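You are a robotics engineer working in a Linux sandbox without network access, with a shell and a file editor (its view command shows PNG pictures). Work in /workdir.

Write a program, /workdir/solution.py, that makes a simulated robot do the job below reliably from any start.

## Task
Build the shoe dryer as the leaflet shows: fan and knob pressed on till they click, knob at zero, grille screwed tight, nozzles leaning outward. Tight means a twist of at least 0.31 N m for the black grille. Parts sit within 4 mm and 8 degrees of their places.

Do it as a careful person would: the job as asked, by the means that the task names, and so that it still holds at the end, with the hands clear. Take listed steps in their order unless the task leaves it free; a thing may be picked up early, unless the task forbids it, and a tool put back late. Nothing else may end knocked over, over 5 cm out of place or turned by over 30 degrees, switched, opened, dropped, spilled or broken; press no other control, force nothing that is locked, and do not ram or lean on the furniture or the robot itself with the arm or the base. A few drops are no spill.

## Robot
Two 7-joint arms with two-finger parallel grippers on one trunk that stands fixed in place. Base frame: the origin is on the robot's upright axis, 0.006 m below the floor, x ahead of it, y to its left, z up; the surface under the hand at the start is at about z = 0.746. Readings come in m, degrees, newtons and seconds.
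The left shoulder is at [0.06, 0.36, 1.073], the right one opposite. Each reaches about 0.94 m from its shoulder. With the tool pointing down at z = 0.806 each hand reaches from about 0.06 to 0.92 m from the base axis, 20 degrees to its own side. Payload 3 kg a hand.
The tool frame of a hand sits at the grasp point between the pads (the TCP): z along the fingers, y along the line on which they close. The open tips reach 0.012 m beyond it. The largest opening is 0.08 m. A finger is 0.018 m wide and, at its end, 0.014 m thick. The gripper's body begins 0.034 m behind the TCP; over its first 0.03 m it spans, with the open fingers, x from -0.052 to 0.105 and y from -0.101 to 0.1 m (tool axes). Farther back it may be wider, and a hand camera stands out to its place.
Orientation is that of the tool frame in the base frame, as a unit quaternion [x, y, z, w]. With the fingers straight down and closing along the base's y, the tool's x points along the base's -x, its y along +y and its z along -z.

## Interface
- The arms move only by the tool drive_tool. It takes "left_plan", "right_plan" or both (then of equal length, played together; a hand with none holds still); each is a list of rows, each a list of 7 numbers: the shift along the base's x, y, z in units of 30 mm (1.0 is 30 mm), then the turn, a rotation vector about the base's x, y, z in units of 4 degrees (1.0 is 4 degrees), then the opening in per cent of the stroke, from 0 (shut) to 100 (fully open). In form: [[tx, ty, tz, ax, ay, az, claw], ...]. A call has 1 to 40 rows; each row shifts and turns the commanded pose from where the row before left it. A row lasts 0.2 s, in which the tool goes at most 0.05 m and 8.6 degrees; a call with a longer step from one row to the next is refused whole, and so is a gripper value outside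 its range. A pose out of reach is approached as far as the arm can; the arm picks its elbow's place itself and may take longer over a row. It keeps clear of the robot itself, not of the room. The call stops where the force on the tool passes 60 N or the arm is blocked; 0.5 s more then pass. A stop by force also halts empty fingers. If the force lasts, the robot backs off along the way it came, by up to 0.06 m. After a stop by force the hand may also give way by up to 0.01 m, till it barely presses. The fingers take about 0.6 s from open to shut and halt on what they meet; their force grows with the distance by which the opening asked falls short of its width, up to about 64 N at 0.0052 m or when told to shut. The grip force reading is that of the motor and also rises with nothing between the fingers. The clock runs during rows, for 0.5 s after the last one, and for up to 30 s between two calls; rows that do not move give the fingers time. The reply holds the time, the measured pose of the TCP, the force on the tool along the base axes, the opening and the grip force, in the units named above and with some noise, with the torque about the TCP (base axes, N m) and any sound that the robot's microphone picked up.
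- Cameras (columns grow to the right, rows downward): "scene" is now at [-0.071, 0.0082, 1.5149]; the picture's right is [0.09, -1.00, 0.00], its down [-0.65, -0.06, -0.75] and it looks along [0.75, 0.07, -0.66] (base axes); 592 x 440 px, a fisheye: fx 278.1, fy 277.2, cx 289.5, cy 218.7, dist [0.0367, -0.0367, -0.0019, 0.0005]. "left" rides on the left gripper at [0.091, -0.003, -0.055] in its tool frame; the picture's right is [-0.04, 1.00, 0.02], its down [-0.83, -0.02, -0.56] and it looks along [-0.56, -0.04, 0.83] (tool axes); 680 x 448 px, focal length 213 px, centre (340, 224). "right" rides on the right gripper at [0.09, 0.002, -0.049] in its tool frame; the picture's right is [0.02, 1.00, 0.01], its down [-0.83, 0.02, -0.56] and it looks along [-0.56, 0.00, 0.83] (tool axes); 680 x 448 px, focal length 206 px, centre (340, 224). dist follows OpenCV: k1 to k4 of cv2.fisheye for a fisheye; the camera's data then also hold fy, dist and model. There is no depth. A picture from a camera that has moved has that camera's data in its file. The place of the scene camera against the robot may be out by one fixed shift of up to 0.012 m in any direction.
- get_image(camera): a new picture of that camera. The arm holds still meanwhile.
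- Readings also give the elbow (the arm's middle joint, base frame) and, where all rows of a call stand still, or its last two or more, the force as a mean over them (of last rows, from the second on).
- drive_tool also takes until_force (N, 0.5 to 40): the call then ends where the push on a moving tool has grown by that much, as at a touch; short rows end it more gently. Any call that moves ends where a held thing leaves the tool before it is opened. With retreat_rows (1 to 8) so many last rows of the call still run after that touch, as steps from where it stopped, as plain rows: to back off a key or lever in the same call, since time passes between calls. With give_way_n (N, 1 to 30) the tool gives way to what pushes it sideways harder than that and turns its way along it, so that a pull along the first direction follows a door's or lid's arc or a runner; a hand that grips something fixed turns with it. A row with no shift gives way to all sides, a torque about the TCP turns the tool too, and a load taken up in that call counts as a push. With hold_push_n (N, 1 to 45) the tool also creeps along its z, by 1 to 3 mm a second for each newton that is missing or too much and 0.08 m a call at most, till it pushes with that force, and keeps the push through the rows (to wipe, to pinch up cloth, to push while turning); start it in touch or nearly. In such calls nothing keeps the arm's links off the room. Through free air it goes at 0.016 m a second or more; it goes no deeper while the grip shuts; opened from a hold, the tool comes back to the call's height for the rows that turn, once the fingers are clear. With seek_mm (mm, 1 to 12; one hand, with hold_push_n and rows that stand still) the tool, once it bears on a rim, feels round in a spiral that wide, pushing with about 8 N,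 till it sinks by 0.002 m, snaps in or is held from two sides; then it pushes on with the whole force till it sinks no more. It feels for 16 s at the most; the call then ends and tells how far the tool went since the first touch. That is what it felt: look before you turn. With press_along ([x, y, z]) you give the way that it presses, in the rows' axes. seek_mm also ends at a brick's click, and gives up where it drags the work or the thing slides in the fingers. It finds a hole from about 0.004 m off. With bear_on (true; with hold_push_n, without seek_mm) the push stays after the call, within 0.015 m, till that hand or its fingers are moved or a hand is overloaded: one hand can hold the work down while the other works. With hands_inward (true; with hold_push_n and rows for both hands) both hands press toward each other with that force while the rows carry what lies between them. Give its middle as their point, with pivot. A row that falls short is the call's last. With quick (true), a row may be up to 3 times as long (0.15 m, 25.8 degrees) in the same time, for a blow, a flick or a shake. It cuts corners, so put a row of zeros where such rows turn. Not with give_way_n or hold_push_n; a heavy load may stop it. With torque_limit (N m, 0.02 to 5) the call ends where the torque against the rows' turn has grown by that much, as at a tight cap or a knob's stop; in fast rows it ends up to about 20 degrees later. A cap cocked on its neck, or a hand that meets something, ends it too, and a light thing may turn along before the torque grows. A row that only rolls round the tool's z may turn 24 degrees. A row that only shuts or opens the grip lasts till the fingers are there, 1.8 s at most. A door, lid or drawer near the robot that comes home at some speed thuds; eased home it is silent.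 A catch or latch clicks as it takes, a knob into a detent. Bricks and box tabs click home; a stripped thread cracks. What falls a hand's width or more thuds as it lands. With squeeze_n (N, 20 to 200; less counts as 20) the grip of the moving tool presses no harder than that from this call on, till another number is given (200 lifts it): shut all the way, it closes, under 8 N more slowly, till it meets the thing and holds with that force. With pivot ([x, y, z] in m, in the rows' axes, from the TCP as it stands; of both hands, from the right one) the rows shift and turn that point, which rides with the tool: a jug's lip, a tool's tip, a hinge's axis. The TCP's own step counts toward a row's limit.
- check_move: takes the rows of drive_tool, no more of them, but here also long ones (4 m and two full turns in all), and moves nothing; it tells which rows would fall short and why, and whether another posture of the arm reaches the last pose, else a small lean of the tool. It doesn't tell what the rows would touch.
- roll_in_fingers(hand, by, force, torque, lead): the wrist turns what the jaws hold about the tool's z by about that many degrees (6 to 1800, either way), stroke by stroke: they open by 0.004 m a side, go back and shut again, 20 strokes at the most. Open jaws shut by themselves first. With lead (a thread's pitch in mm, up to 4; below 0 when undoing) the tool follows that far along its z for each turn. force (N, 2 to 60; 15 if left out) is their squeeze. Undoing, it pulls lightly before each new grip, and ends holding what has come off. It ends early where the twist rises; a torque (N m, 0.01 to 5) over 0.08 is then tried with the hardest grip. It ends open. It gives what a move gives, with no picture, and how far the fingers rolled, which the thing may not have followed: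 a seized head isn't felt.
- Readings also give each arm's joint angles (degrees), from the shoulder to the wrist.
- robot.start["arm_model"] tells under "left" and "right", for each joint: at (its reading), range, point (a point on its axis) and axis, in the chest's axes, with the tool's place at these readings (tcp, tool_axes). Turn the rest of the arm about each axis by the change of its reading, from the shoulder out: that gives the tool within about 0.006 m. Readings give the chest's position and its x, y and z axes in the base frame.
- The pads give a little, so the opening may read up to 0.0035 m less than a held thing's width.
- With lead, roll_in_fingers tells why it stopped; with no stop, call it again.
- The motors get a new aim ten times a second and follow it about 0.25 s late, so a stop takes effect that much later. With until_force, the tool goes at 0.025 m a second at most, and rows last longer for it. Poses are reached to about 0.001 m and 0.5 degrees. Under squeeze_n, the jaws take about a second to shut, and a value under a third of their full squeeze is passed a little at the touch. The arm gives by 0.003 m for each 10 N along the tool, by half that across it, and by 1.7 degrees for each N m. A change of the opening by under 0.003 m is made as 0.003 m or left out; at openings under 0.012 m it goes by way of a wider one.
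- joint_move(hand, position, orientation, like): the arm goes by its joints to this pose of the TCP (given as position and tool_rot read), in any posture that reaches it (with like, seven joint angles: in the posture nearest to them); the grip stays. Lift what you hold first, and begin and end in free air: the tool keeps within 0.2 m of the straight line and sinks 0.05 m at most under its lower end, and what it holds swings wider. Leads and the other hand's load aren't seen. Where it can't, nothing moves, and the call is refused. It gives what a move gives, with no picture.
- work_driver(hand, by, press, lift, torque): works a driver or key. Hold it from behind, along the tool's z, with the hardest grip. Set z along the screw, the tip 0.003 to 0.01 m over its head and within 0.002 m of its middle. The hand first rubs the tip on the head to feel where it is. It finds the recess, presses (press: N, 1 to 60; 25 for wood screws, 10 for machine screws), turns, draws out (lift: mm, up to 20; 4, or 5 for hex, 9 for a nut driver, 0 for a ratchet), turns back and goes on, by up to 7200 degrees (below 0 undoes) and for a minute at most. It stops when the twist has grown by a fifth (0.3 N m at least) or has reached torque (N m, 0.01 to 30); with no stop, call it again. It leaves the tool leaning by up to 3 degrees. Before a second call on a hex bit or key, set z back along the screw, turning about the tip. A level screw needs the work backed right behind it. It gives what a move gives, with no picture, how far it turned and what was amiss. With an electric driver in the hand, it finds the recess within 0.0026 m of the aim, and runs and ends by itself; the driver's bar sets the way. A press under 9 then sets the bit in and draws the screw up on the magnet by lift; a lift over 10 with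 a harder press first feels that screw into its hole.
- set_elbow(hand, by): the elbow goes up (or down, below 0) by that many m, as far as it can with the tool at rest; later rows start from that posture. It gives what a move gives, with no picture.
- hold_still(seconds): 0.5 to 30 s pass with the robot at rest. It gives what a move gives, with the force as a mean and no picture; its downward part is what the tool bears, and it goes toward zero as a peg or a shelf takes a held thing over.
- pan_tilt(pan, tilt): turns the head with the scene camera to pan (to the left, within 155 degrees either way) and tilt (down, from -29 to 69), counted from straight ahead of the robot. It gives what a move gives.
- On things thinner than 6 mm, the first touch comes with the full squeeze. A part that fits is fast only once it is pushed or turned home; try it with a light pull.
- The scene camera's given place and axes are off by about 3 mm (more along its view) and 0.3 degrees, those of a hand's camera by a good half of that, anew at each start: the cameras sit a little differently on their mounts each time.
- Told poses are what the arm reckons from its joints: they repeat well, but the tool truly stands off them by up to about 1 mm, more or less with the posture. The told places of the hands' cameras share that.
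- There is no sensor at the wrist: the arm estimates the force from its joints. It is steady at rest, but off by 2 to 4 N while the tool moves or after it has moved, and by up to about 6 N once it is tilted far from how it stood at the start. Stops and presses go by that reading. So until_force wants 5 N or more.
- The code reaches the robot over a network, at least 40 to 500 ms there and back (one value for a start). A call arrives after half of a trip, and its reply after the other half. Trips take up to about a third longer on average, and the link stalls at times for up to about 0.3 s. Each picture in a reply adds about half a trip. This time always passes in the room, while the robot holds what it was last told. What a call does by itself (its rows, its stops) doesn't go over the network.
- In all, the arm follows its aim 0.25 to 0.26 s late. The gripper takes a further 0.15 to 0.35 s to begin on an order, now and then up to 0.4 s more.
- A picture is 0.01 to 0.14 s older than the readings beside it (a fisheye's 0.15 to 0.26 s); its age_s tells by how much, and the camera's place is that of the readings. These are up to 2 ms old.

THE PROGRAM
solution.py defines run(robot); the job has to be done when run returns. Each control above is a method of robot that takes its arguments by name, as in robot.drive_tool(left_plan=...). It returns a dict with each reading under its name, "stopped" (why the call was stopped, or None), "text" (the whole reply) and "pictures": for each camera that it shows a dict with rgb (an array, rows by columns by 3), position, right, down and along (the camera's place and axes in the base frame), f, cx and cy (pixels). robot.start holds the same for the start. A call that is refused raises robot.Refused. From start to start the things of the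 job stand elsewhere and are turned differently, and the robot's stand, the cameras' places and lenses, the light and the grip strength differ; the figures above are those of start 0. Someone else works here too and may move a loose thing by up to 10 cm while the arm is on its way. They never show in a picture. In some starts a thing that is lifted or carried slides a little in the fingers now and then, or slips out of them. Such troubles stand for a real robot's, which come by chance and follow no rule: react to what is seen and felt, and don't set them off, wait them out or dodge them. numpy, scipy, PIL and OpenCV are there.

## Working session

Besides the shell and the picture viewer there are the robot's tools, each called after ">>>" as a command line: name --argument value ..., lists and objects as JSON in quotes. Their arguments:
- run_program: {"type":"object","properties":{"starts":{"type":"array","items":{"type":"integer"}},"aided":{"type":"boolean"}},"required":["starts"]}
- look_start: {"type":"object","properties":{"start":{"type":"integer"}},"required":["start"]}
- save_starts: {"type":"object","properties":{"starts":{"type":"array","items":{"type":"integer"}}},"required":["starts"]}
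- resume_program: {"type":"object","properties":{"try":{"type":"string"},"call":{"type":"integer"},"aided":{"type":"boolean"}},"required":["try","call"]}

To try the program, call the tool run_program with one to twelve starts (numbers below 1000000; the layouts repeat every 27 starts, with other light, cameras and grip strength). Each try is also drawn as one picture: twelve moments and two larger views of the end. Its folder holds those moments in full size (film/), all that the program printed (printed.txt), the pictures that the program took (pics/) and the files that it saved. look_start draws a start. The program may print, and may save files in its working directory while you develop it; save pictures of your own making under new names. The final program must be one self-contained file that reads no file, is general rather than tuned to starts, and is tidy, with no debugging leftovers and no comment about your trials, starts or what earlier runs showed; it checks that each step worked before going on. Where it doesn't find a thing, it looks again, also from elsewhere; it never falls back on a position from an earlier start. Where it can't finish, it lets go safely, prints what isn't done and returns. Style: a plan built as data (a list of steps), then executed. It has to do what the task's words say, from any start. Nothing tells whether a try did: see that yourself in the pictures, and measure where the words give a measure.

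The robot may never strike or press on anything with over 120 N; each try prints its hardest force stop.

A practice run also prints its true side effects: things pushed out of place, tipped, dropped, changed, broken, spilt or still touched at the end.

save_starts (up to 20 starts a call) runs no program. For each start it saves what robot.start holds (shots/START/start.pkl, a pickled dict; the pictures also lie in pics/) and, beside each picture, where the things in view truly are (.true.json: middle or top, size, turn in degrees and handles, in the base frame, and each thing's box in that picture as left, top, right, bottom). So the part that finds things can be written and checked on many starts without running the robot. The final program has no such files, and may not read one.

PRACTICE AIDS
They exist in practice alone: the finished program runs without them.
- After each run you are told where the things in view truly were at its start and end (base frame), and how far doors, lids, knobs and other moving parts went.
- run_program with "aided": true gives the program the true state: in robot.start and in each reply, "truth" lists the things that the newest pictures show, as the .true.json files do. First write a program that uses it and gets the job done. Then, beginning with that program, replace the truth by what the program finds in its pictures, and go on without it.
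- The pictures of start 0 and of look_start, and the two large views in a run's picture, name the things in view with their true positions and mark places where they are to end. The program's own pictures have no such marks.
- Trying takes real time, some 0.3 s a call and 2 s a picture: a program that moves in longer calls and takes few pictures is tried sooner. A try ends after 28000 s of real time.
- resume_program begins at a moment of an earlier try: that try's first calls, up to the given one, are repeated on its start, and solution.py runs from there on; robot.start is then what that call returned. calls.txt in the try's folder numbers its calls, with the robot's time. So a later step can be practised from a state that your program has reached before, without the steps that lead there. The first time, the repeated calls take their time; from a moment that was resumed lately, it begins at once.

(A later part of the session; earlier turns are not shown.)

>>> run_program --starts '[55,56,57,58,60,61,63,64,65,77,78,79]' --aided true

```text
start 55: the program ran to its end; ended at 1667 s after 970 calls; force stops 0; side effects: none; picture: runs/043_start55/film.png
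truly, at the start (base frame, m): shoe dryer base middle [0.712, 0.096, 0.776], turned -96.0 degrees; short black duct middle [0.751, -0.176, 0.783], turned 138.0 degrees; teal nozzle middle [0.893, 0.447, 0.795], turned 79.0 degrees; short black duct middle [0.726, -0.101, 0.783], turned 34.0 degrees; teal nozzle middle [0.824, 0.502, 0.794], turned 38.0 degrees; long white duct middle [0.806, -0.097, 0.811], turned -168.0 degrees; teal nozzle middle [0.845, 0.313, 0.794], turned 151.0 degrees; long white duct middle [0.76, -0.309, 0.803], turned 166.0 degrees; teal nozzle middle [0.754, 0.371, 0.794], turned 102.0 degrees; yellow charcoal cartridge middle [0.84, -0.288, 0.762], turned -135.0 degrees; yellow charcoal cartridge middle [0.587, -0.238, 0.769], turned -96.0 degrees; blue filter middle [0.634, 0.498, 0.754], turned 166.0 degrees; white fan wheel middle [0.625, -0.139, 0.758], turned -96.0 degrees; black grille middle [0.614, 0.368, 0.762], turned -109.0 degrees; orange timer knob middle [0.723, 0.437, 0.755], turned 87.0 degrees; duct board middle [0.695, -0.184, 0.748], turned -96.0 degrees
truly, at the end (base frame, m): shoe dryer base middle [0.713, 0.095, 0.776], turned -96.0 degrees; short black duct middle [0.65, 0.182, 0.831], turned 84.0 degrees; teal nozzle middle [0.95, 0.51, 0.764], turned 55.0 degrees; short black duct middle [0.635, 0.023, 0.831], turned 85.0 degrees; teal nozzle middle [0.634, 0.009, 0.897], turned -95.0 degrees; long white duct middle [0.79, 0.167, 0.859], turned 84.0 degrees; teal nozzle middle [0.792, 0.18, 0.953], turned 85.0 degrees; long white duct middle [0.775, 0.009, 0.859], turned -96.0 degrees; teal nozzle middle [0.773, -0.003, 0.953], turned -96.0 degrees; yellow charcoal cartridge middle [0.705, 0.015, 0.786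], turned -43.0 degrees; yellow charcoal cartridge middle [0.721, 0.175, 0.786], turned -118.0 degrees; blue filter middle [0.714, 0.095, 0.801], turned 132.0 degrees; black grille middle [0.713, 0.095, 0.81], turned 95.0 degrees; orange timer knob middle [0.636, 0.103, 0.802], turned -96.0 degrees
[562] first short duct: the part is not in its seat
[675] second low nozzle: the part is not yet off its peg
[725] second low nozzle: the part is not yet off its peg
[777] second low nozzle: the part is not yet off its peg
[831] second low nozzle: the part is not yet off its peg
[878] second low nozzle: the part is not yet off its peg
[895] second low nozzle: no hand can bring the part to its seat
[912] second low nozzle: no hand can bring the part to its seat
[929] second low nozzle: no hand can bring the part to its seat
[946] second low nozzle: no hand can bring the part to its seat
[963] second low nozzle: no hand can bring the part to its seat
[970] Not done: second low nozzle
[970] time 1666.5 cpu 271

start 56: the program ran to its end; ended at 1260 s after 751 calls; force stops 0; side effects: none; picture: runs/043_start56/film.png
truly, at the start (base frame, m): shoe dryer base middle [0.743, 0.021, 0.781], turned -101.0 degrees; short black duct middle [0.825, -0.319, 0.787], turned 129.0 degrees; teal nozzle middle [0.953, 0.312, 0.798], turned 67.0 degrees; short black duct middle [0.717, -0.292, 0.787], turned -156.0 degrees; teal nozzle middle [0.882, 0.368, 0.798], turned 163.0 degrees; long white duct middle [0.818, -0.206, 0.815], turned 110.0 degrees; teal nozzle middle [0.909, 0.21, 0.798], turned -113.0 degrees; long white duct middle [0.776, -0.375, 0.815], turned -160.0 degrees; teal nozzle middle [0.84, 0.239, 0.798], turned -114.0 degrees; yellow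 charcoal cartridge middle [0.778, -0.308, 0.773], turned -41.0 degrees; yellow charcoal cartridge middle [0.597, -0.319, 0.773], turned -102.0 degrees; blue filter middle [0.76, 0.409, 0.757], turned 70.0 degrees; white fan wheel middle [0.646, -0.225, 0.763], turned -102.0 degrees; black grille middle [0.658, 0.233, 0.763], turned -139.0 degrees; orange timer knob middle [0.798, 0.281, 0.758], turned 140.0 degrees; duct board middle [0.711, -0.277, 0.752], turned -102.0 degrees
truly, at the end (base frame, m): shoe dryer base middle [0.709, 0.019, 0.781], turned -106.0 degrees; short black duct middle [0.664, 0.115, 0.835], turned 74.0 degrees; teal nozzle middle [0.668, 0.127, 0.902], turned 74.0 degrees; short black duct middle [0.619, -0.038, 0.835], turned -106.0 degrees; teal nozzle middle [0.616, -0.05, 0.902], turned -106.0 degrees; long white duct middle [0.799, 0.076, 0.863], turned 74.0 degrees; teal nozzle middle [0.751, -0.09, 0.957], turned -106.0 degrees; long white duct middle [0.755, -0.078, 0.863], turned -106.0 degrees; teal nozzle middle [0.803, 0.088, 0.957], turned 74.0 degrees; yellow charcoal cartridge middle [0.687, -0.058, 0.79], turned -108.0 degrees; yellow charcoal cartridge middle [0.73, 0.095, 0.791], turned 155.0 degrees; blue filter middle [0.709, 0.018, 0.805], turned 30.0 degrees; black grille middle [0.709, 0.019, 0.814], turned 110.0 degrees; orange timer knob middle [0.635, 0.04, 0.806], turned -106.0 degrees
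[95] fan: the fan is not where it was
[650] first low nozzle: the fingers did not close on the part
[751] The shoe dryer is built.
[751] time 1259.7 cpu 169

start 57: the program ran to its end; ended at 916 s after 599 calls; force stops 0; side effects: none; picture: runs/043_start57/film.png
truly, at the start (base frame, m): shoe dryer base middle [0.67, 0.129, 0.776], turned -93.0 degrees; short black duct middle [0.674, -0.066, 0.782], turned 129.0 degrees; teal nozzle middle [0.792, 0.456, 0.793], turned -76.0 degrees; short black duct middle [0.769, -0.146, 0.782], turned -62.0 degrees; teal nozzle middle [0.726, 0.498, 0.793], turned 146.0 degrees; long white duct middle [0.816, -0.277, 0.803], turned 150.0 degrees; teal nozzle middle [0.795, 0.304, 0.793], turned -25.0 degrees; long white duct middle [0.797, -0.073, 0.811], turned -62.0 degrees; teal nozzle middle [0.72, 0.338, 0.793], turned -97.0 degrees; yellow charcoal cartridge middle [0.663, -0.116, 0.768], turned 157.0 degrees; yellow charcoal cartridge middle [0.53, -0.176, 0.768], turned -103.0 degrees; blue filter middle [0.531, 0.511, 0.749], turned -96.0 degrees; white fan wheel middle [0.581, -0.082, 0.757], turned -103.0 degrees; black grille middle [0.566, 0.359, 0.761], turned -150.0 degrees; orange timer knob middle [0.638, 0.504, 0.753], turned 98.0 degrees; nozzle board middle [0.683, 0.395, 0.747], turned -97.0 degrees
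truly, at the end (base frame, m): shoe dryer base middle [0.669, 0.128, 0.776], turned -93.0 degrees; short black duct middle [0.594, 0.051, 0.831], turned 87.0 degrees; teal nozzle middle [0.737, 0.03, 0.955], turned -93.0 degrees; short black duct middle [0.603, 0.213, 0.831], turned -93.0 degrees; teal nozzle middle [0.746, 0.218, 0.955], turned 87.0 degrees; long white duct middle [0.737, 0.044, 0.859], turned -93.0 degrees; teal nozzle middle [0.594, 0.039, 0.898], turned -93.0 degrees; long white duct middle [0.745, 0.205, 0.859], turned -92.0 degrees; teal nozzle middle [0.603, 0.226, 0.898], turned 87.0 degrees; yellow charcoal cartridge middle [0.666, 0.048, 0.785], turned 159.0 degrees; yellow charcoal cartridge middle [0.674, 0.209, 0.785], turned 6.0 degrees; blue filter middle [0.669, 0.128, 0.801], turned -131.0 degrees; black grille middle [0.669, 0.128, 0.81], turned 144.0 degrees; orange timer knob middle [0.592, 0.132, 0.802], turned -93.0 degrees
[599] The shoe dryer is built.
[599] time 916.1 cpu 83

start 58: the program ran to its end; ended at 1114 s after 709 calls; force stops 0; side effects: none; picture: runs/043_start58/film.png
truly, at the start (base frame, m): shoe dryer base middle [0.75, -0.088, 0.773], turned -104.0 degrees; short black duct middle [0.824, -0.321, 0.78], turned 104.0 degrees; teal nozzle middle [0.935, 0.242, 0.791], turned 82.0 degrees; short black duct middle [0.695, -0.412, 0.78], turned -105.0 degrees; teal nozzle middle [0.862, 0.251, 0.791], turned 82.0 degrees; long white duct middle [0.768, -0.391, 0.808], turned 6.0 degrees; teal nozzle middle [0.921, 0.134, 0.791], turned -98.0 degrees; long white duct middle [0.768, -0.287, 0.808], turned -55.0 degrees; teal nozzle middle [0.798, 0.154, 0.791], turned 124.0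 degrees; yellow charcoal cartridge middle [0.647, -0.477, 0.746], turned 161.0 degrees; yellow charcoal cartridge middle [0.559, -0.381, 0.765], turned -109.0 degrees; blue filter middle [0.722, 0.333, 0.749], turned -60.0 degrees; white fan wheel middle [0.62, -0.29, 0.754], turned -109.0 degrees; black grille middle [0.662, 0.117, 0.755], turned 56.0 degrees; orange timer knob middle [0.804, 0.221, 0.75], turned -94.0 degrees; duct board middle [0.68, -0.352, 0.743], turned -109.0 degrees
truly, at the end (base frame, m): shoe dryer base middle [0.705, -0.081, 0.773], turned -105.0 degrees; short black duct middle [0.613, -0.142, 0.83], turned -105.0 degrees; teal nozzle middle [0.659, 0.03, 0.898], turned 74.0 degrees; short black duct middle [0.655, 0.017, 0.83], turned -106.0 degrees; teal nozzle middle [0.61, -0.156, 0.898], turned -105.0 degrees; long white duct middle [0.796, -0.02, 0.858], turned 75.0 degrees; teal nozzle middle [0.799, -0.007, 0.956], turned 75.0 degrees; long white duct middle [0.754, -0.179, 0.858], turned 75.0 degrees; teal nozzle middle [0.75, -0.192, 0.956], turned -106.0 degrees; yellow charcoal cartridge middle [0.683, -0.162, 0.783], turned -100.0 degrees; yellow charcoal cartridge middle [0.725, -0.001, 0.783], turned -55.0 degrees; blue filter middle [0.705, -0.082, 0.798], turned -99.0 degrees; black grille middle [0.705, -0.081, 0.808], turned 89.0 degrees; orange timer knob middle [0.628, -0.061, 0.799], turned -105.0 degrees
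[709] The shoe dryer is built.
[709] time 1113.6 cpu 167

start 60: the program ran to its end; ended at 1047 s after 586 calls; force stops 0; side effects: none; picture: runs/043_start60/film.png
truly, at the start (base frame, m): shoe dryer base middle [0.735, 0.123, 0.789], turned -93.0 degrees; short black duct middle [0.735, -0.129, 0.795], turned 76.0 degrees; teal nozzle middle [0.863, 0.474, 0.806], turned 99.0 degrees; short black duct middle [0.749, -0.196, 0.795], turned 0.0 degrees; teal nozzle middle [0.798, 0.509, 0.806], turned 35.0 degrees; long white duct middle [0.837, -0.206, 0.824], turned 15.0 degrees; teal nozzle middle [0.88, 0.37, 0.806], turned -81.0 degrees; long white duct middle [0.783, -0.105, 0.824], turned -109.0 degrees; teal nozzle middle [0.776, 0.337, 0.806], turned 84.0 degrees; yellow charcoal cartridge middle [0.748, -0.283, 0.781], turned 51.0 degrees; yellow charcoal cartridge middle [0.609, -0.247, 0.781], turned -96.0 degrees; blue filter middle [0.647, 0.469, 0.764], turned -140.0 degrees; white fan wheel middle [0.649, -0.146, 0.77], turned -96.0 degrees; black grille middle [0.637, 0.332, 0.773], turned -36.0 degrees; orange timer knob middle [0.741, 0.422, 0.765], turned 116.0 degrees; nozzle board middle [0.751, 0.403, 0.759], turned -81.0 degrees
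truly, at the end (base frame, m): shoe dryer base middle [0.734, 0.122, 0.789], turned -93.0 degrees; short black duct middle [0.657, 0.045, 0.845], turned 87.0 degrees; teal nozzle middle [0.668, 0.222, 0.913], turned 86.0 degrees; short black duct middle [0.667, 0.209, 0.845], turned -94.0 degrees; teal nozzle middle [0.657, 0.032, 0.913], turned -93.0 degrees; long white duct middle [0.801, 0.037, 0.873], turned -93.0 degrees; teal nozzle middle [0.8, 0.024, 0.97], turned -93.0 degrees; long white duct middle [0.811, 0.2, 0.873], turned -93.0 degrees; teal nozzle middle [0.812, 0.213, 0.97], turned 87.0 degrees; yellow charcoal cartridge middle [0.729, 0.04, 0.798], turned 82.0 degrees; yellow charcoal cartridge middle [0.739, 0.204, 0.798], turned -137.0 degrees; blue filter middle [0.735, 0.123, 0.814], turned -171.0 degrees; black grille middle [0.734, 0.122, 0.823], turned -7.0 degrees; orange timer knob middle [0.655, 0.127, 0.815], turned -94.0 degrees
[586] The shoe dryer is built.
[586] time 1046.9 cpu 147

start 61: the program ran to its end; ended at 1250 s after 849 calls; force stops 0; side effects: none; picture: runs/043_start61/film.png
truly, at the start (base frame, m): shoe dryer base middle [0.72, 0.125, 0.781], turned -91.0 degrees; short black duct middle [0.799, -0.099, 0.788], turned -37.0 degrees; teal nozzle middle [0.836, 0.487, 0.799], turned 69.0 degrees; short black duct middle [0.833, -0.28, 0.788], turned -52.0 degrees; teal nozzle middle [0.74, 0.487, 0.799], turned -128.0 degrees; long white duct middle [0.903, -0.079, 0.816], turned 132.0 degrees; teal nozzle middle [0.84, 0.33, 0.799], turned -91.0 degrees; long white duct middle [0.846, -0.194, 0.816], turned -92.0 degrees; teal nozzle middle [0.738, 0.342, 0.799], turned 2.0 degrees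; yellow charcoal cartridge middle [0.929, -0.308, 0.754], turned 5.0 degrees; yellow charcoal cartridge middle [0.702, -0.262, 0.773], turned -84.0 degrees; blue filter middle [0.603, 0.446, 0.757], turned 150.0 degrees; white fan wheel middle [0.719, -0.154, 0.762], turned -84.0 degrees; black grille middle [0.622, 0.327, 0.766], turned 59.0 degrees; orange timer knob middle [0.689, 0.392, 0.758], turned -180.0 degrees; duct board middle [0.8, -0.184, 0.751], turned -84.0 degrees
truly, at the end (base frame, m): shoe dryer base middle [0.717, 0.126, 0.781], turned -91.0 degrees; short black duct middle [0.646, 0.209, 0.837], turned -91.0 degrees; teal nozzle middle [0.788, 0.029, 0.963], turned -90.0 degrees; short black duct middle [0.644, 0.045, 0.837], turned 89.0 degrees; teal nozzle middle [0.792, 0.22, 0.963], turned 89.0 degrees; long white duct middle [0.789, 0.043, 0.866], turned 90.0 degrees; teal nozzle middle [0.647, 0.222, 0.906], turned 89.0 degrees; long white duct middle [0.791, 0.207, 0.866], turned 89.0 degrees; teal nozzle middle [0.644, 0.032, 0.906], turned -89.0 degrees; yellow charcoal cartridge middle [0.716, 0.044, 0.791], turned -133.0 degrees; yellow charcoal cartridge middle [0.718, 0.209, 0.791], turned 56.0 degrees; blue filter middle [0.718, 0.126, 0.806], turned 129.0 degrees; black grille middle [0.717, 0.126, 0.816], turned -80.0 degrees; orange timer knob middle [0.638, 0.127, 0.807], turned -91.0 degrees
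[283] first cartridge: the part has left the fingers
[314] first cartridge: the part has left the fingers
[342] first cartridge: the part has left the fingers
[452] second cartridge: the part has left the fingers
[849] The shoe dryer is built.
[849] time 1250.1 cpu 137

start 63: the program ran to its end; ended at 817 s after 571 calls; force stops 0; side effects: none; picture: runs/043_start63/film.png
truly, at the start (base frame, m): shoe dryer base middle [0.632, 0.213, 0.788], turned 1.0 degrees; short black duct middle [0.766, 0.022, 0.795], turned -43.0 degrees; teal nozzle middle [0.759, 0.549, 0.806], turned 100.0 degrees; short black duct middle [0.68, -0.238, 0.763], turned 168.0 degrees; teal nozzle middle [0.669, 0.656, 0.771], turned 105.0 degrees; long white duct middle [0.792, -0.073, 0.823], turned 154.0 degrees; teal nozzle middle [0.777, 0.448, 0.806], turned -80.0 degrees; long white duct middle [0.703, -0.083, 0.823], turned 108.0 degrees; teal nozzle middle [0.709, 0.436, 0.806], turned -80.0 degrees; yellow charcoal cartridge middle [0.634, -0.14, 0.781], turned -92.0 degrees; yellow charcoal cartridge middle [0.572, -0.137, 0.781], turned -92.0 degrees; blue filter middle [0.502, 0.514, 0.763], turned 26.0 degrees; white fan wheel middle [0.605, -0.034, 0.77], turned -92.0 degrees; black grille middle [0.616, 0.403, 0.774], turned -152.0 degrees; orange timer knob middle [0.614, 0.514, 0.765], turned 45.0 degrees; nozzle board middle [0.659, 0.479, 0.759], turned -80.0 degrees
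truly, at the end (base frame, m): shoe dryer base middle [0.632, 0.214, 0.788], turned 1.0 degrees; short black duct middle [0.552, 0.141, 0.844], turned 1.0 degrees; teal nozzle middle [0.725, 0.289, 0.969], turned 1.0 degrees; short black duct middle [0.715, 0.144, 0.844], turned -179.0 degrees; teal nozzle middle [0.54, 0.14, 0.912], turned -179.0 degrees; long white duct middle [0.712, 0.288, 0.873], turned 1.0 degrees; teal nozzle middle [0.728, 0.144, 0.912], turned 2.0 degrees; long white duct middle [0.549, 0.285, 0.873], turned -179.0 degrees; teal nozzle middle [0.536, 0.284, 0.969], turned -178.0 degrees; yellow charcoal cartridge middle [0.713, 0.216, 0.798], turned -109.0 degrees; yellow charcoal cartridge middle [0.55, 0.213, 0.798], turned -87.0 degrees; blue filter middle [0.633, 0.214, 0.813], turned -9.0 degrees; black grille middle [0.632, 0.214, 0.823], turned 116.0 degrees; orange timer knob middle [0.634, 0.136, 0.815], turned 2.0 degrees
[571] The shoe dryer is built.
[571] time 817.2 cpu 73

start 64: the program ran to its end; ended at 1336 s after 657 calls; force stops 0; side effects: none; picture: runs/043_start64/film.png
truly, at the start (base frame, m): shoe dryer base middle [0.702, 0.073, 0.784], turned -89.0 degrees; short black duct middle [0.739, -0.191, 0.791], turned 92.0 degrees; teal nozzle middle [0.809, 0.446, 0.802], turned -3.0 degrees; short black duct middle [0.772, -0.256, 0.791], turned -69.0 degrees; teal nozzle middle [0.694, 0.418, 0.802], turned -155.0 degrees; long white duct middle [0.83, -0.211, 0.819], turned 77.0 degrees; teal nozzle middle [0.804, 0.28, 0.802], turned -91.0 degrees; long white duct middle [0.748, -0.12, 0.811], turned -133.0 degrees; teal nozzle middle [0.727, 0.282, 0.802], turned -91.0 degrees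; yellow charcoal cartridge middle [0.756, -0.325, 0.777], turned -20.0 degrees; yellow charcoal cartridge middle [0.609, -0.31, 0.777], turned -88.0 degrees; blue filter middle [0.533, 0.426, 0.761], turned -146.0 degrees; white fan wheel middle [0.633, -0.208, 0.766], turned -88.0 degrees; black grille middle [0.596, 0.295, 0.77], turned 152.0 degrees; orange timer knob middle [0.606, 0.387, 0.762], turned -24.0 degrees; nozzle board middle [0.681, 0.339, 0.756], turned -91.0 degrees
truly, at the end (base frame, m): shoe dryer base middle [0.703, 0.073, 0.784], turned -89.0 degrees; short black duct middle [0.632, 0.152, 0.839], turned 91.0 degrees; teal nozzle middle [0.773, -0.019, 0.96], turned -89.0 degrees; short black duct middle [0.633, -0.007, 0.839], turned -89.0 degrees; teal nozzle middle [0.772, 0.166, 0.96], turned 91.0 degrees; long white duct middle [0.774, -0.006, 0.867], turned 91.0 degrees; teal nozzle middle [0.632, 0.164, 0.905], turned 91.0 degrees; long white duct middle [0.772, 0.154, 0.867], turned -89.0 degrees; teal nozzle middle [0.634, -0.02, 0.905], turned -89.0 degrees; yellow charcoal cartridge middle [0.703, -0.006, 0.794], turned 121.0 degrees; yellow charcoal cartridge middle [0.702, 0.152, 0.795], turned -159.0 degrees; blue filter middle [0.702, 0.073, 0.809], turned 175.0 degrees; black grille middle [0.703, 0.073, 0.818], turned -177.0 degrees; orange timer knob middle [0.626, 0.072, 0.81], turned -90.0 degrees
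[657] The shoe dryer is built.
[657] time 1335.9 cpu 91

start 65: the program ran to its end; ended at 1432 s after 751 calls; force stops 0; side effects: none; picture: runs/043_start65/film.png
truly, at the start (base frame, m): shoe dryer base middle [0.634, 0.004, 0.781], turned -91.0 degrees; short black duct middle [0.722, -0.326, 0.787], turned -180.0 degrees; teal nozzle middle [0.812, 0.391, 0.798], turned 45.0 degrees; short black duct middle [0.669, -0.389, 0.787], turned 122.0 degrees; teal nozzle middle [0.741, 0.339, 0.799], turned 96.0 degrees; long white duct middle [0.828, -0.208, 0.808], turned 80.0 degrees; teal nozzle middle [0.832, 0.237, 0.799], turned -84.0 degrees; long white duct middle [0.787, -0.386, 0.815], turned -110.0 degrees; teal nozzle middle [0.754, 0.228, 0.799], turned -84.0 degrees; yellow charcoal cartridge middle [0.727, -0.405, 0.773], turned 149.0 degrees; yellow charcoal cartridge middle [0.556, -0.365, 0.773], turned -95.0 degrees; blue filter middle [0.578, 0.343, 0.757], turned -176.0 degrees; white fan wheel middle [0.593, -0.265, 0.763], turned -95.0 degrees; black grille middle [0.63, 0.213, 0.766], turned -56.0 degrees; orange timer knob middle [0.672, 0.326, 0.758], turned 112.0 degrees; duct board middle [0.663, -0.309, 0.752], turned -95.0 degrees
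truly, at the end (base frame, m): shoe dryer base middle [0.635, 0.004, 0.781], turned -91.0 degrees; short black duct middle [0.562, -0.074, 0.835], turned 88.0 degrees; teal nozzle middle [0.702, -0.091, 0.957], turned -92.0 degrees; short black duct middle [0.566, 0.085, 0.835], turned 88.0 degrees; teal nozzle middle [0.707, 0.094, 0.957], turned 88.0 degrees; long white duct middle [0.703, -0.078, 0.863], turned 88.0 degrees; teal nozzle middle [0.566, 0.097, 0.902], turned 88.0 degrees; long white duct middle [0.707, 0.082, 0.863], turned -91.0 degrees; teal nozzle middle [0.562, -0.087, 0.902], turned -91.0 degrees; yellow charcoal cartridge middle [0.633, -0.076, 0.79], turned -73.0 degrees; yellow charcoal cartridge middle [0.636, 0.083, 0.79], turned -28.0 degrees; blue filter middle [0.635, 0.003, 0.805], turned 166.0 degrees; black grille middle [0.635, 0.004, 0.814], turned 19.0 degrees; orange timer knob middle [0.557, 0.006, 0.806], turned -91.0 degrees
[605] first low nozzle: the part is not yet off its peg
[751] The shoe dryer is built.
[751] time 1432.1 cpu 143

start 77: the program ran to its end; ended at 1042 s after 709 calls; force stops 0; side effects: none; picture: runs/043_start77/film.png
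truly, at the start (base frame, m): shoe dryer base middle [0.659, 0.297, 0.79], turned -80.0 degrees; short black duct middle [0.709, 0.101, 0.796], turned -86.0 degrees; teal nozzle middle [0.749, 0.654, 0.807], turned 99.0 degrees; short black duct middle [0.729, -0.013, 0.796], turned 108.0 degrees; teal nozzle middle [0.618, 0.697, 0.807], turned -105.0 degrees; long white duct middle [0.857, -0.159, 0.768], turned 2.0 degrees; teal nozzle middle [0.769, 0.506, 0.807], turned 91.0 degrees; long white duct middle [0.797, -0.159, 0.768], turned 133.0 degrees; teal nozzle middle [0.693, 0.533, 0.807], turned -83.0 degrees; yellow charcoal cartridge middle [0.813, -0.105, 0.762], turned -168.0 degrees; yellow charcoal cartridge middle [0.625, -0.064, 0.782], turned -80.0 degrees; blue filter middle [0.46, 0.675, 0.761], turned -116.0 degrees; white fan wheel middle [0.635, 0.048, 0.77], turned -80.0 degrees; black grille middle [0.489, 0.494, 0.771], turned -6.0 degrees; orange timer knob middle [0.648, 0.582, 0.765], turned -179.0 degrees; duct board middle [0.719, 0.023, 0.759], turned -80.0 degrees
truly, at the end (base frame, m): shoe dryer base middle [0.659, 0.297, 0.79], turned -80.0 degrees; short black duct middle [0.601, 0.2, 0.848], turned -79.0 degrees; teal nozzle middle [0.603, 0.187, 0.918], turned -79.0 degrees; short black duct middle [0.57, 0.366, 0.848], turned 101.0 degrees; teal nozzle middle [0.714, 0.407, 0.977], turned 101.0 degrees; long white duct middle [0.748, 0.227, 0.877], turned 101.0 degrees; teal nozzle middle [0.568, 0.379, 0.918], turned 101.0 degrees; long white duct middle [0.717, 0.394, 0.877], turned -80.0 degrees; teal nozzle middle [0.75, 0.214, 0.977], turned -80.0 degrees; yellow charcoal cartridge middle [0.674, 0.213, 0.8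], turned 54.0 degrees; yellow charcoal cartridge middle [0.643, 0.38, 0.8], turned -119.0 degrees; blue filter middle [0.659, 0.297, 0.816], turned -134.0 degrees; black grille middle [0.659, 0.297, 0.825], turned 28.0 degrees; orange timer knob middle [0.578, 0.282, 0.817], turned -79.0 degrees
[709] The shoe dryer is built.
[709] time 1041.8 cpu 196

start 78: the program ran to its end; ended at 1219 s after 730 calls; force stops 0; side effects: none; picture: runs/043_start78/film.png
truly, at the start (base frame, m): shoe dryer base middle [0.665, 0.306, 0.789], turned -79.0 degrees; short black duct middle [0.743, 0.052, 0.796], turned 69.0 degrees; teal nozzle middle [0.718, 0.708, 0.808], turned 178.0 degrees; short black duct middle [0.717, 0.134, 0.796], turned 175.0 degrees; teal nozzle middle [0.642, 0.65, 0.808], turned 100.0 degrees; long white duct middle [0.817, 0.233, 0.763], turned -170.0 degrees; teal nozzle middle [0.733, 0.552, 0.808], turned -80.0 degrees; long white duct middle [0.828, 0.058, 0.825], turned -166.0 degrees; teal nozzle middle [0.67, 0.524, 0.808], turned 89.0 degrees; yellow charcoal cartridge middle [0.867, -0.032, 0.781], turned -8.0 degrees; yellow charcoal cartridge middle [0.628, -0.045, 0.781], turned -81.0 degrees; blue filter middle [0.507, 0.683, 0.765], turned 7.0 degrees; white fan wheel middle [0.64, 0.065, 0.77], turned -81.0 degrees; black grille middle [0.517, 0.495, 0.774], turned 115.0 degrees; orange timer knob middle [0.575, 0.584, 0.766], turned -164.0 degrees; duct board middle [0.722, 0.039, 0.759], turned -81.0 degrees
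truly, at the end (base frame, m): shoe dryer base middle [0.665, 0.306, 0.789], turned -79.0 degrees; short black duct middle [0.577, 0.373, 0.846], turned 101.0 degrees; teal nozzle middle [0.755, 0.225, 0.974], turned -80.0 degrees; short black duct middle [0.608, 0.21, 0.846], turned 101.0 degrees; teal nozzle middle [0.72, 0.414, 0.974], turned 101.0 degrees; long white duct middle [0.753, 0.237, 0.875], turned -80.0 degrees; teal nozzle middle [0.575, 0.386, 0.916], turned 101.0 degrees; long white duct middle [0.722, 0.401, 0.875], turned 101.0 degrees; teal nozzle middle [0.61, 0.197, 0.916], turned -78.0 degrees; yellow charcoal cartridge middle [0.681, 0.224, 0.799], turned 81.0 degrees; yellow charcoal cartridge middle [0.649, 0.388, 0.799], turned -95.0 degrees; blue filter middle [0.666, 0.306, 0.815], turned -30.0 degrees; black grille middle [0.665, 0.306, 0.824], turned 161.0 degrees; orange timer knob middle [0.586, 0.291, 0.816], turned -76.0 degrees; nozzle board middle [0.609, 0.587, 0.76], turned -80.0 degrees
[730] The shoe dryer is built.
[730] time 1219.0 cpu 142

start 79: the program ran to its end; ended at 2013 s after 968 calls; force stops 0; side effects: none; picture: runs/043_start79/film.png
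truly, at the start (base frame, m): shoe dryer base middle [0.646, 0.284, 0.77], turned -81.0 degrees; short black duct middle [0.779, 0.012, 0.777], turned -50.0 degrees; teal nozzle middle [0.711, 0.676, 0.789], turned 111.0 degrees; short black duct middle [0.794, 0.106, 0.777], turned 137.0 degrees; teal nozzle middle [0.643, 0.651, 0.789], turned 111.0 degrees; long white duct middle [0.851, -0.049, 0.805], turned -173.0 degrees; teal nozzle middle [0.752, 0.568, 0.789], turned -69.0 degrees; long white duct middle [0.83, -0.179, 0.744], turned -179.0 degrees; teal nozzle middle [0.684, 0.543, 0.789], turned -69.0 degrees; yellow charcoal cartridge middle [0.856, 0.06, 0.755], turned 69.0 degrees; yellow charcoal cartridge middle [0.612, -0.091, 0.762], turned -80.0 degrees; blue filter middle [0.473, 0.607, 0.747], turned -110.0 degrees; white fan wheel middle [0.622, 0.017, 0.752], turned -80.0 degrees; black grille middle [0.42, 0.489, 0.747], turned -80.0 degrees; orange timer knob middle [0.579, 0.623, 0.748], turned 63.0 degrees; duct board middle [0.704, -0.008, 0.741], turned -80.0 degrees
truly, at the end (base frame, m): shoe dryer base middle [0.646, 0.284, 0.77], turned -81.0 degrees; short black duct middle [0.562, 0.354, 0.826], turned -81.0 degrees; teal nozzle middle [0.703, 0.39, 0.951], turned 97.0 degrees; short black duct middle [0.588, 0.193, 0.826], turned -81.0 degrees; teal nozzle middle [0.732, 0.202, 0.951], turned -81.0 degrees; long white duct middle [0.704, 0.377, 0.855], turned -82.0 degrees; teal nozzle middle [0.56, 0.366, 0.894], turned 99.0 degrees; long white duct middle [0.73, 0.215, 0.855], turned 99.0 degrees; teal nozzle middle [0.59, 0.18, 0.894], turned -80.0 degrees; yellow charcoal cartridge middle [0.659, 0.204, 0.78], turned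 -22.0 degrees; yellow charcoal cartridge middle [0.633, 0.366, 0.78], turned -100.0 degrees; blue filter middle [0.647, 0.284, 0.795], turned -152.0 degrees; black grille middle [0.646, 0.284, 0.804], turned 95.0 degrees; orange timer knob middle [0.568, 0.272, 0.796], turned -81.0 degrees
[72] fan: the fan is not where it was
[554] second long duct: the fingers did not close on the part
[720] first short duct: the short duct is not where it was
[813] first low nozzle: the fingers did not close on the part
[916] second low nozzle: the part is not yet off its peg
[968] The shoe dryer is built.
[968] time 2013.0 cpu 158
```

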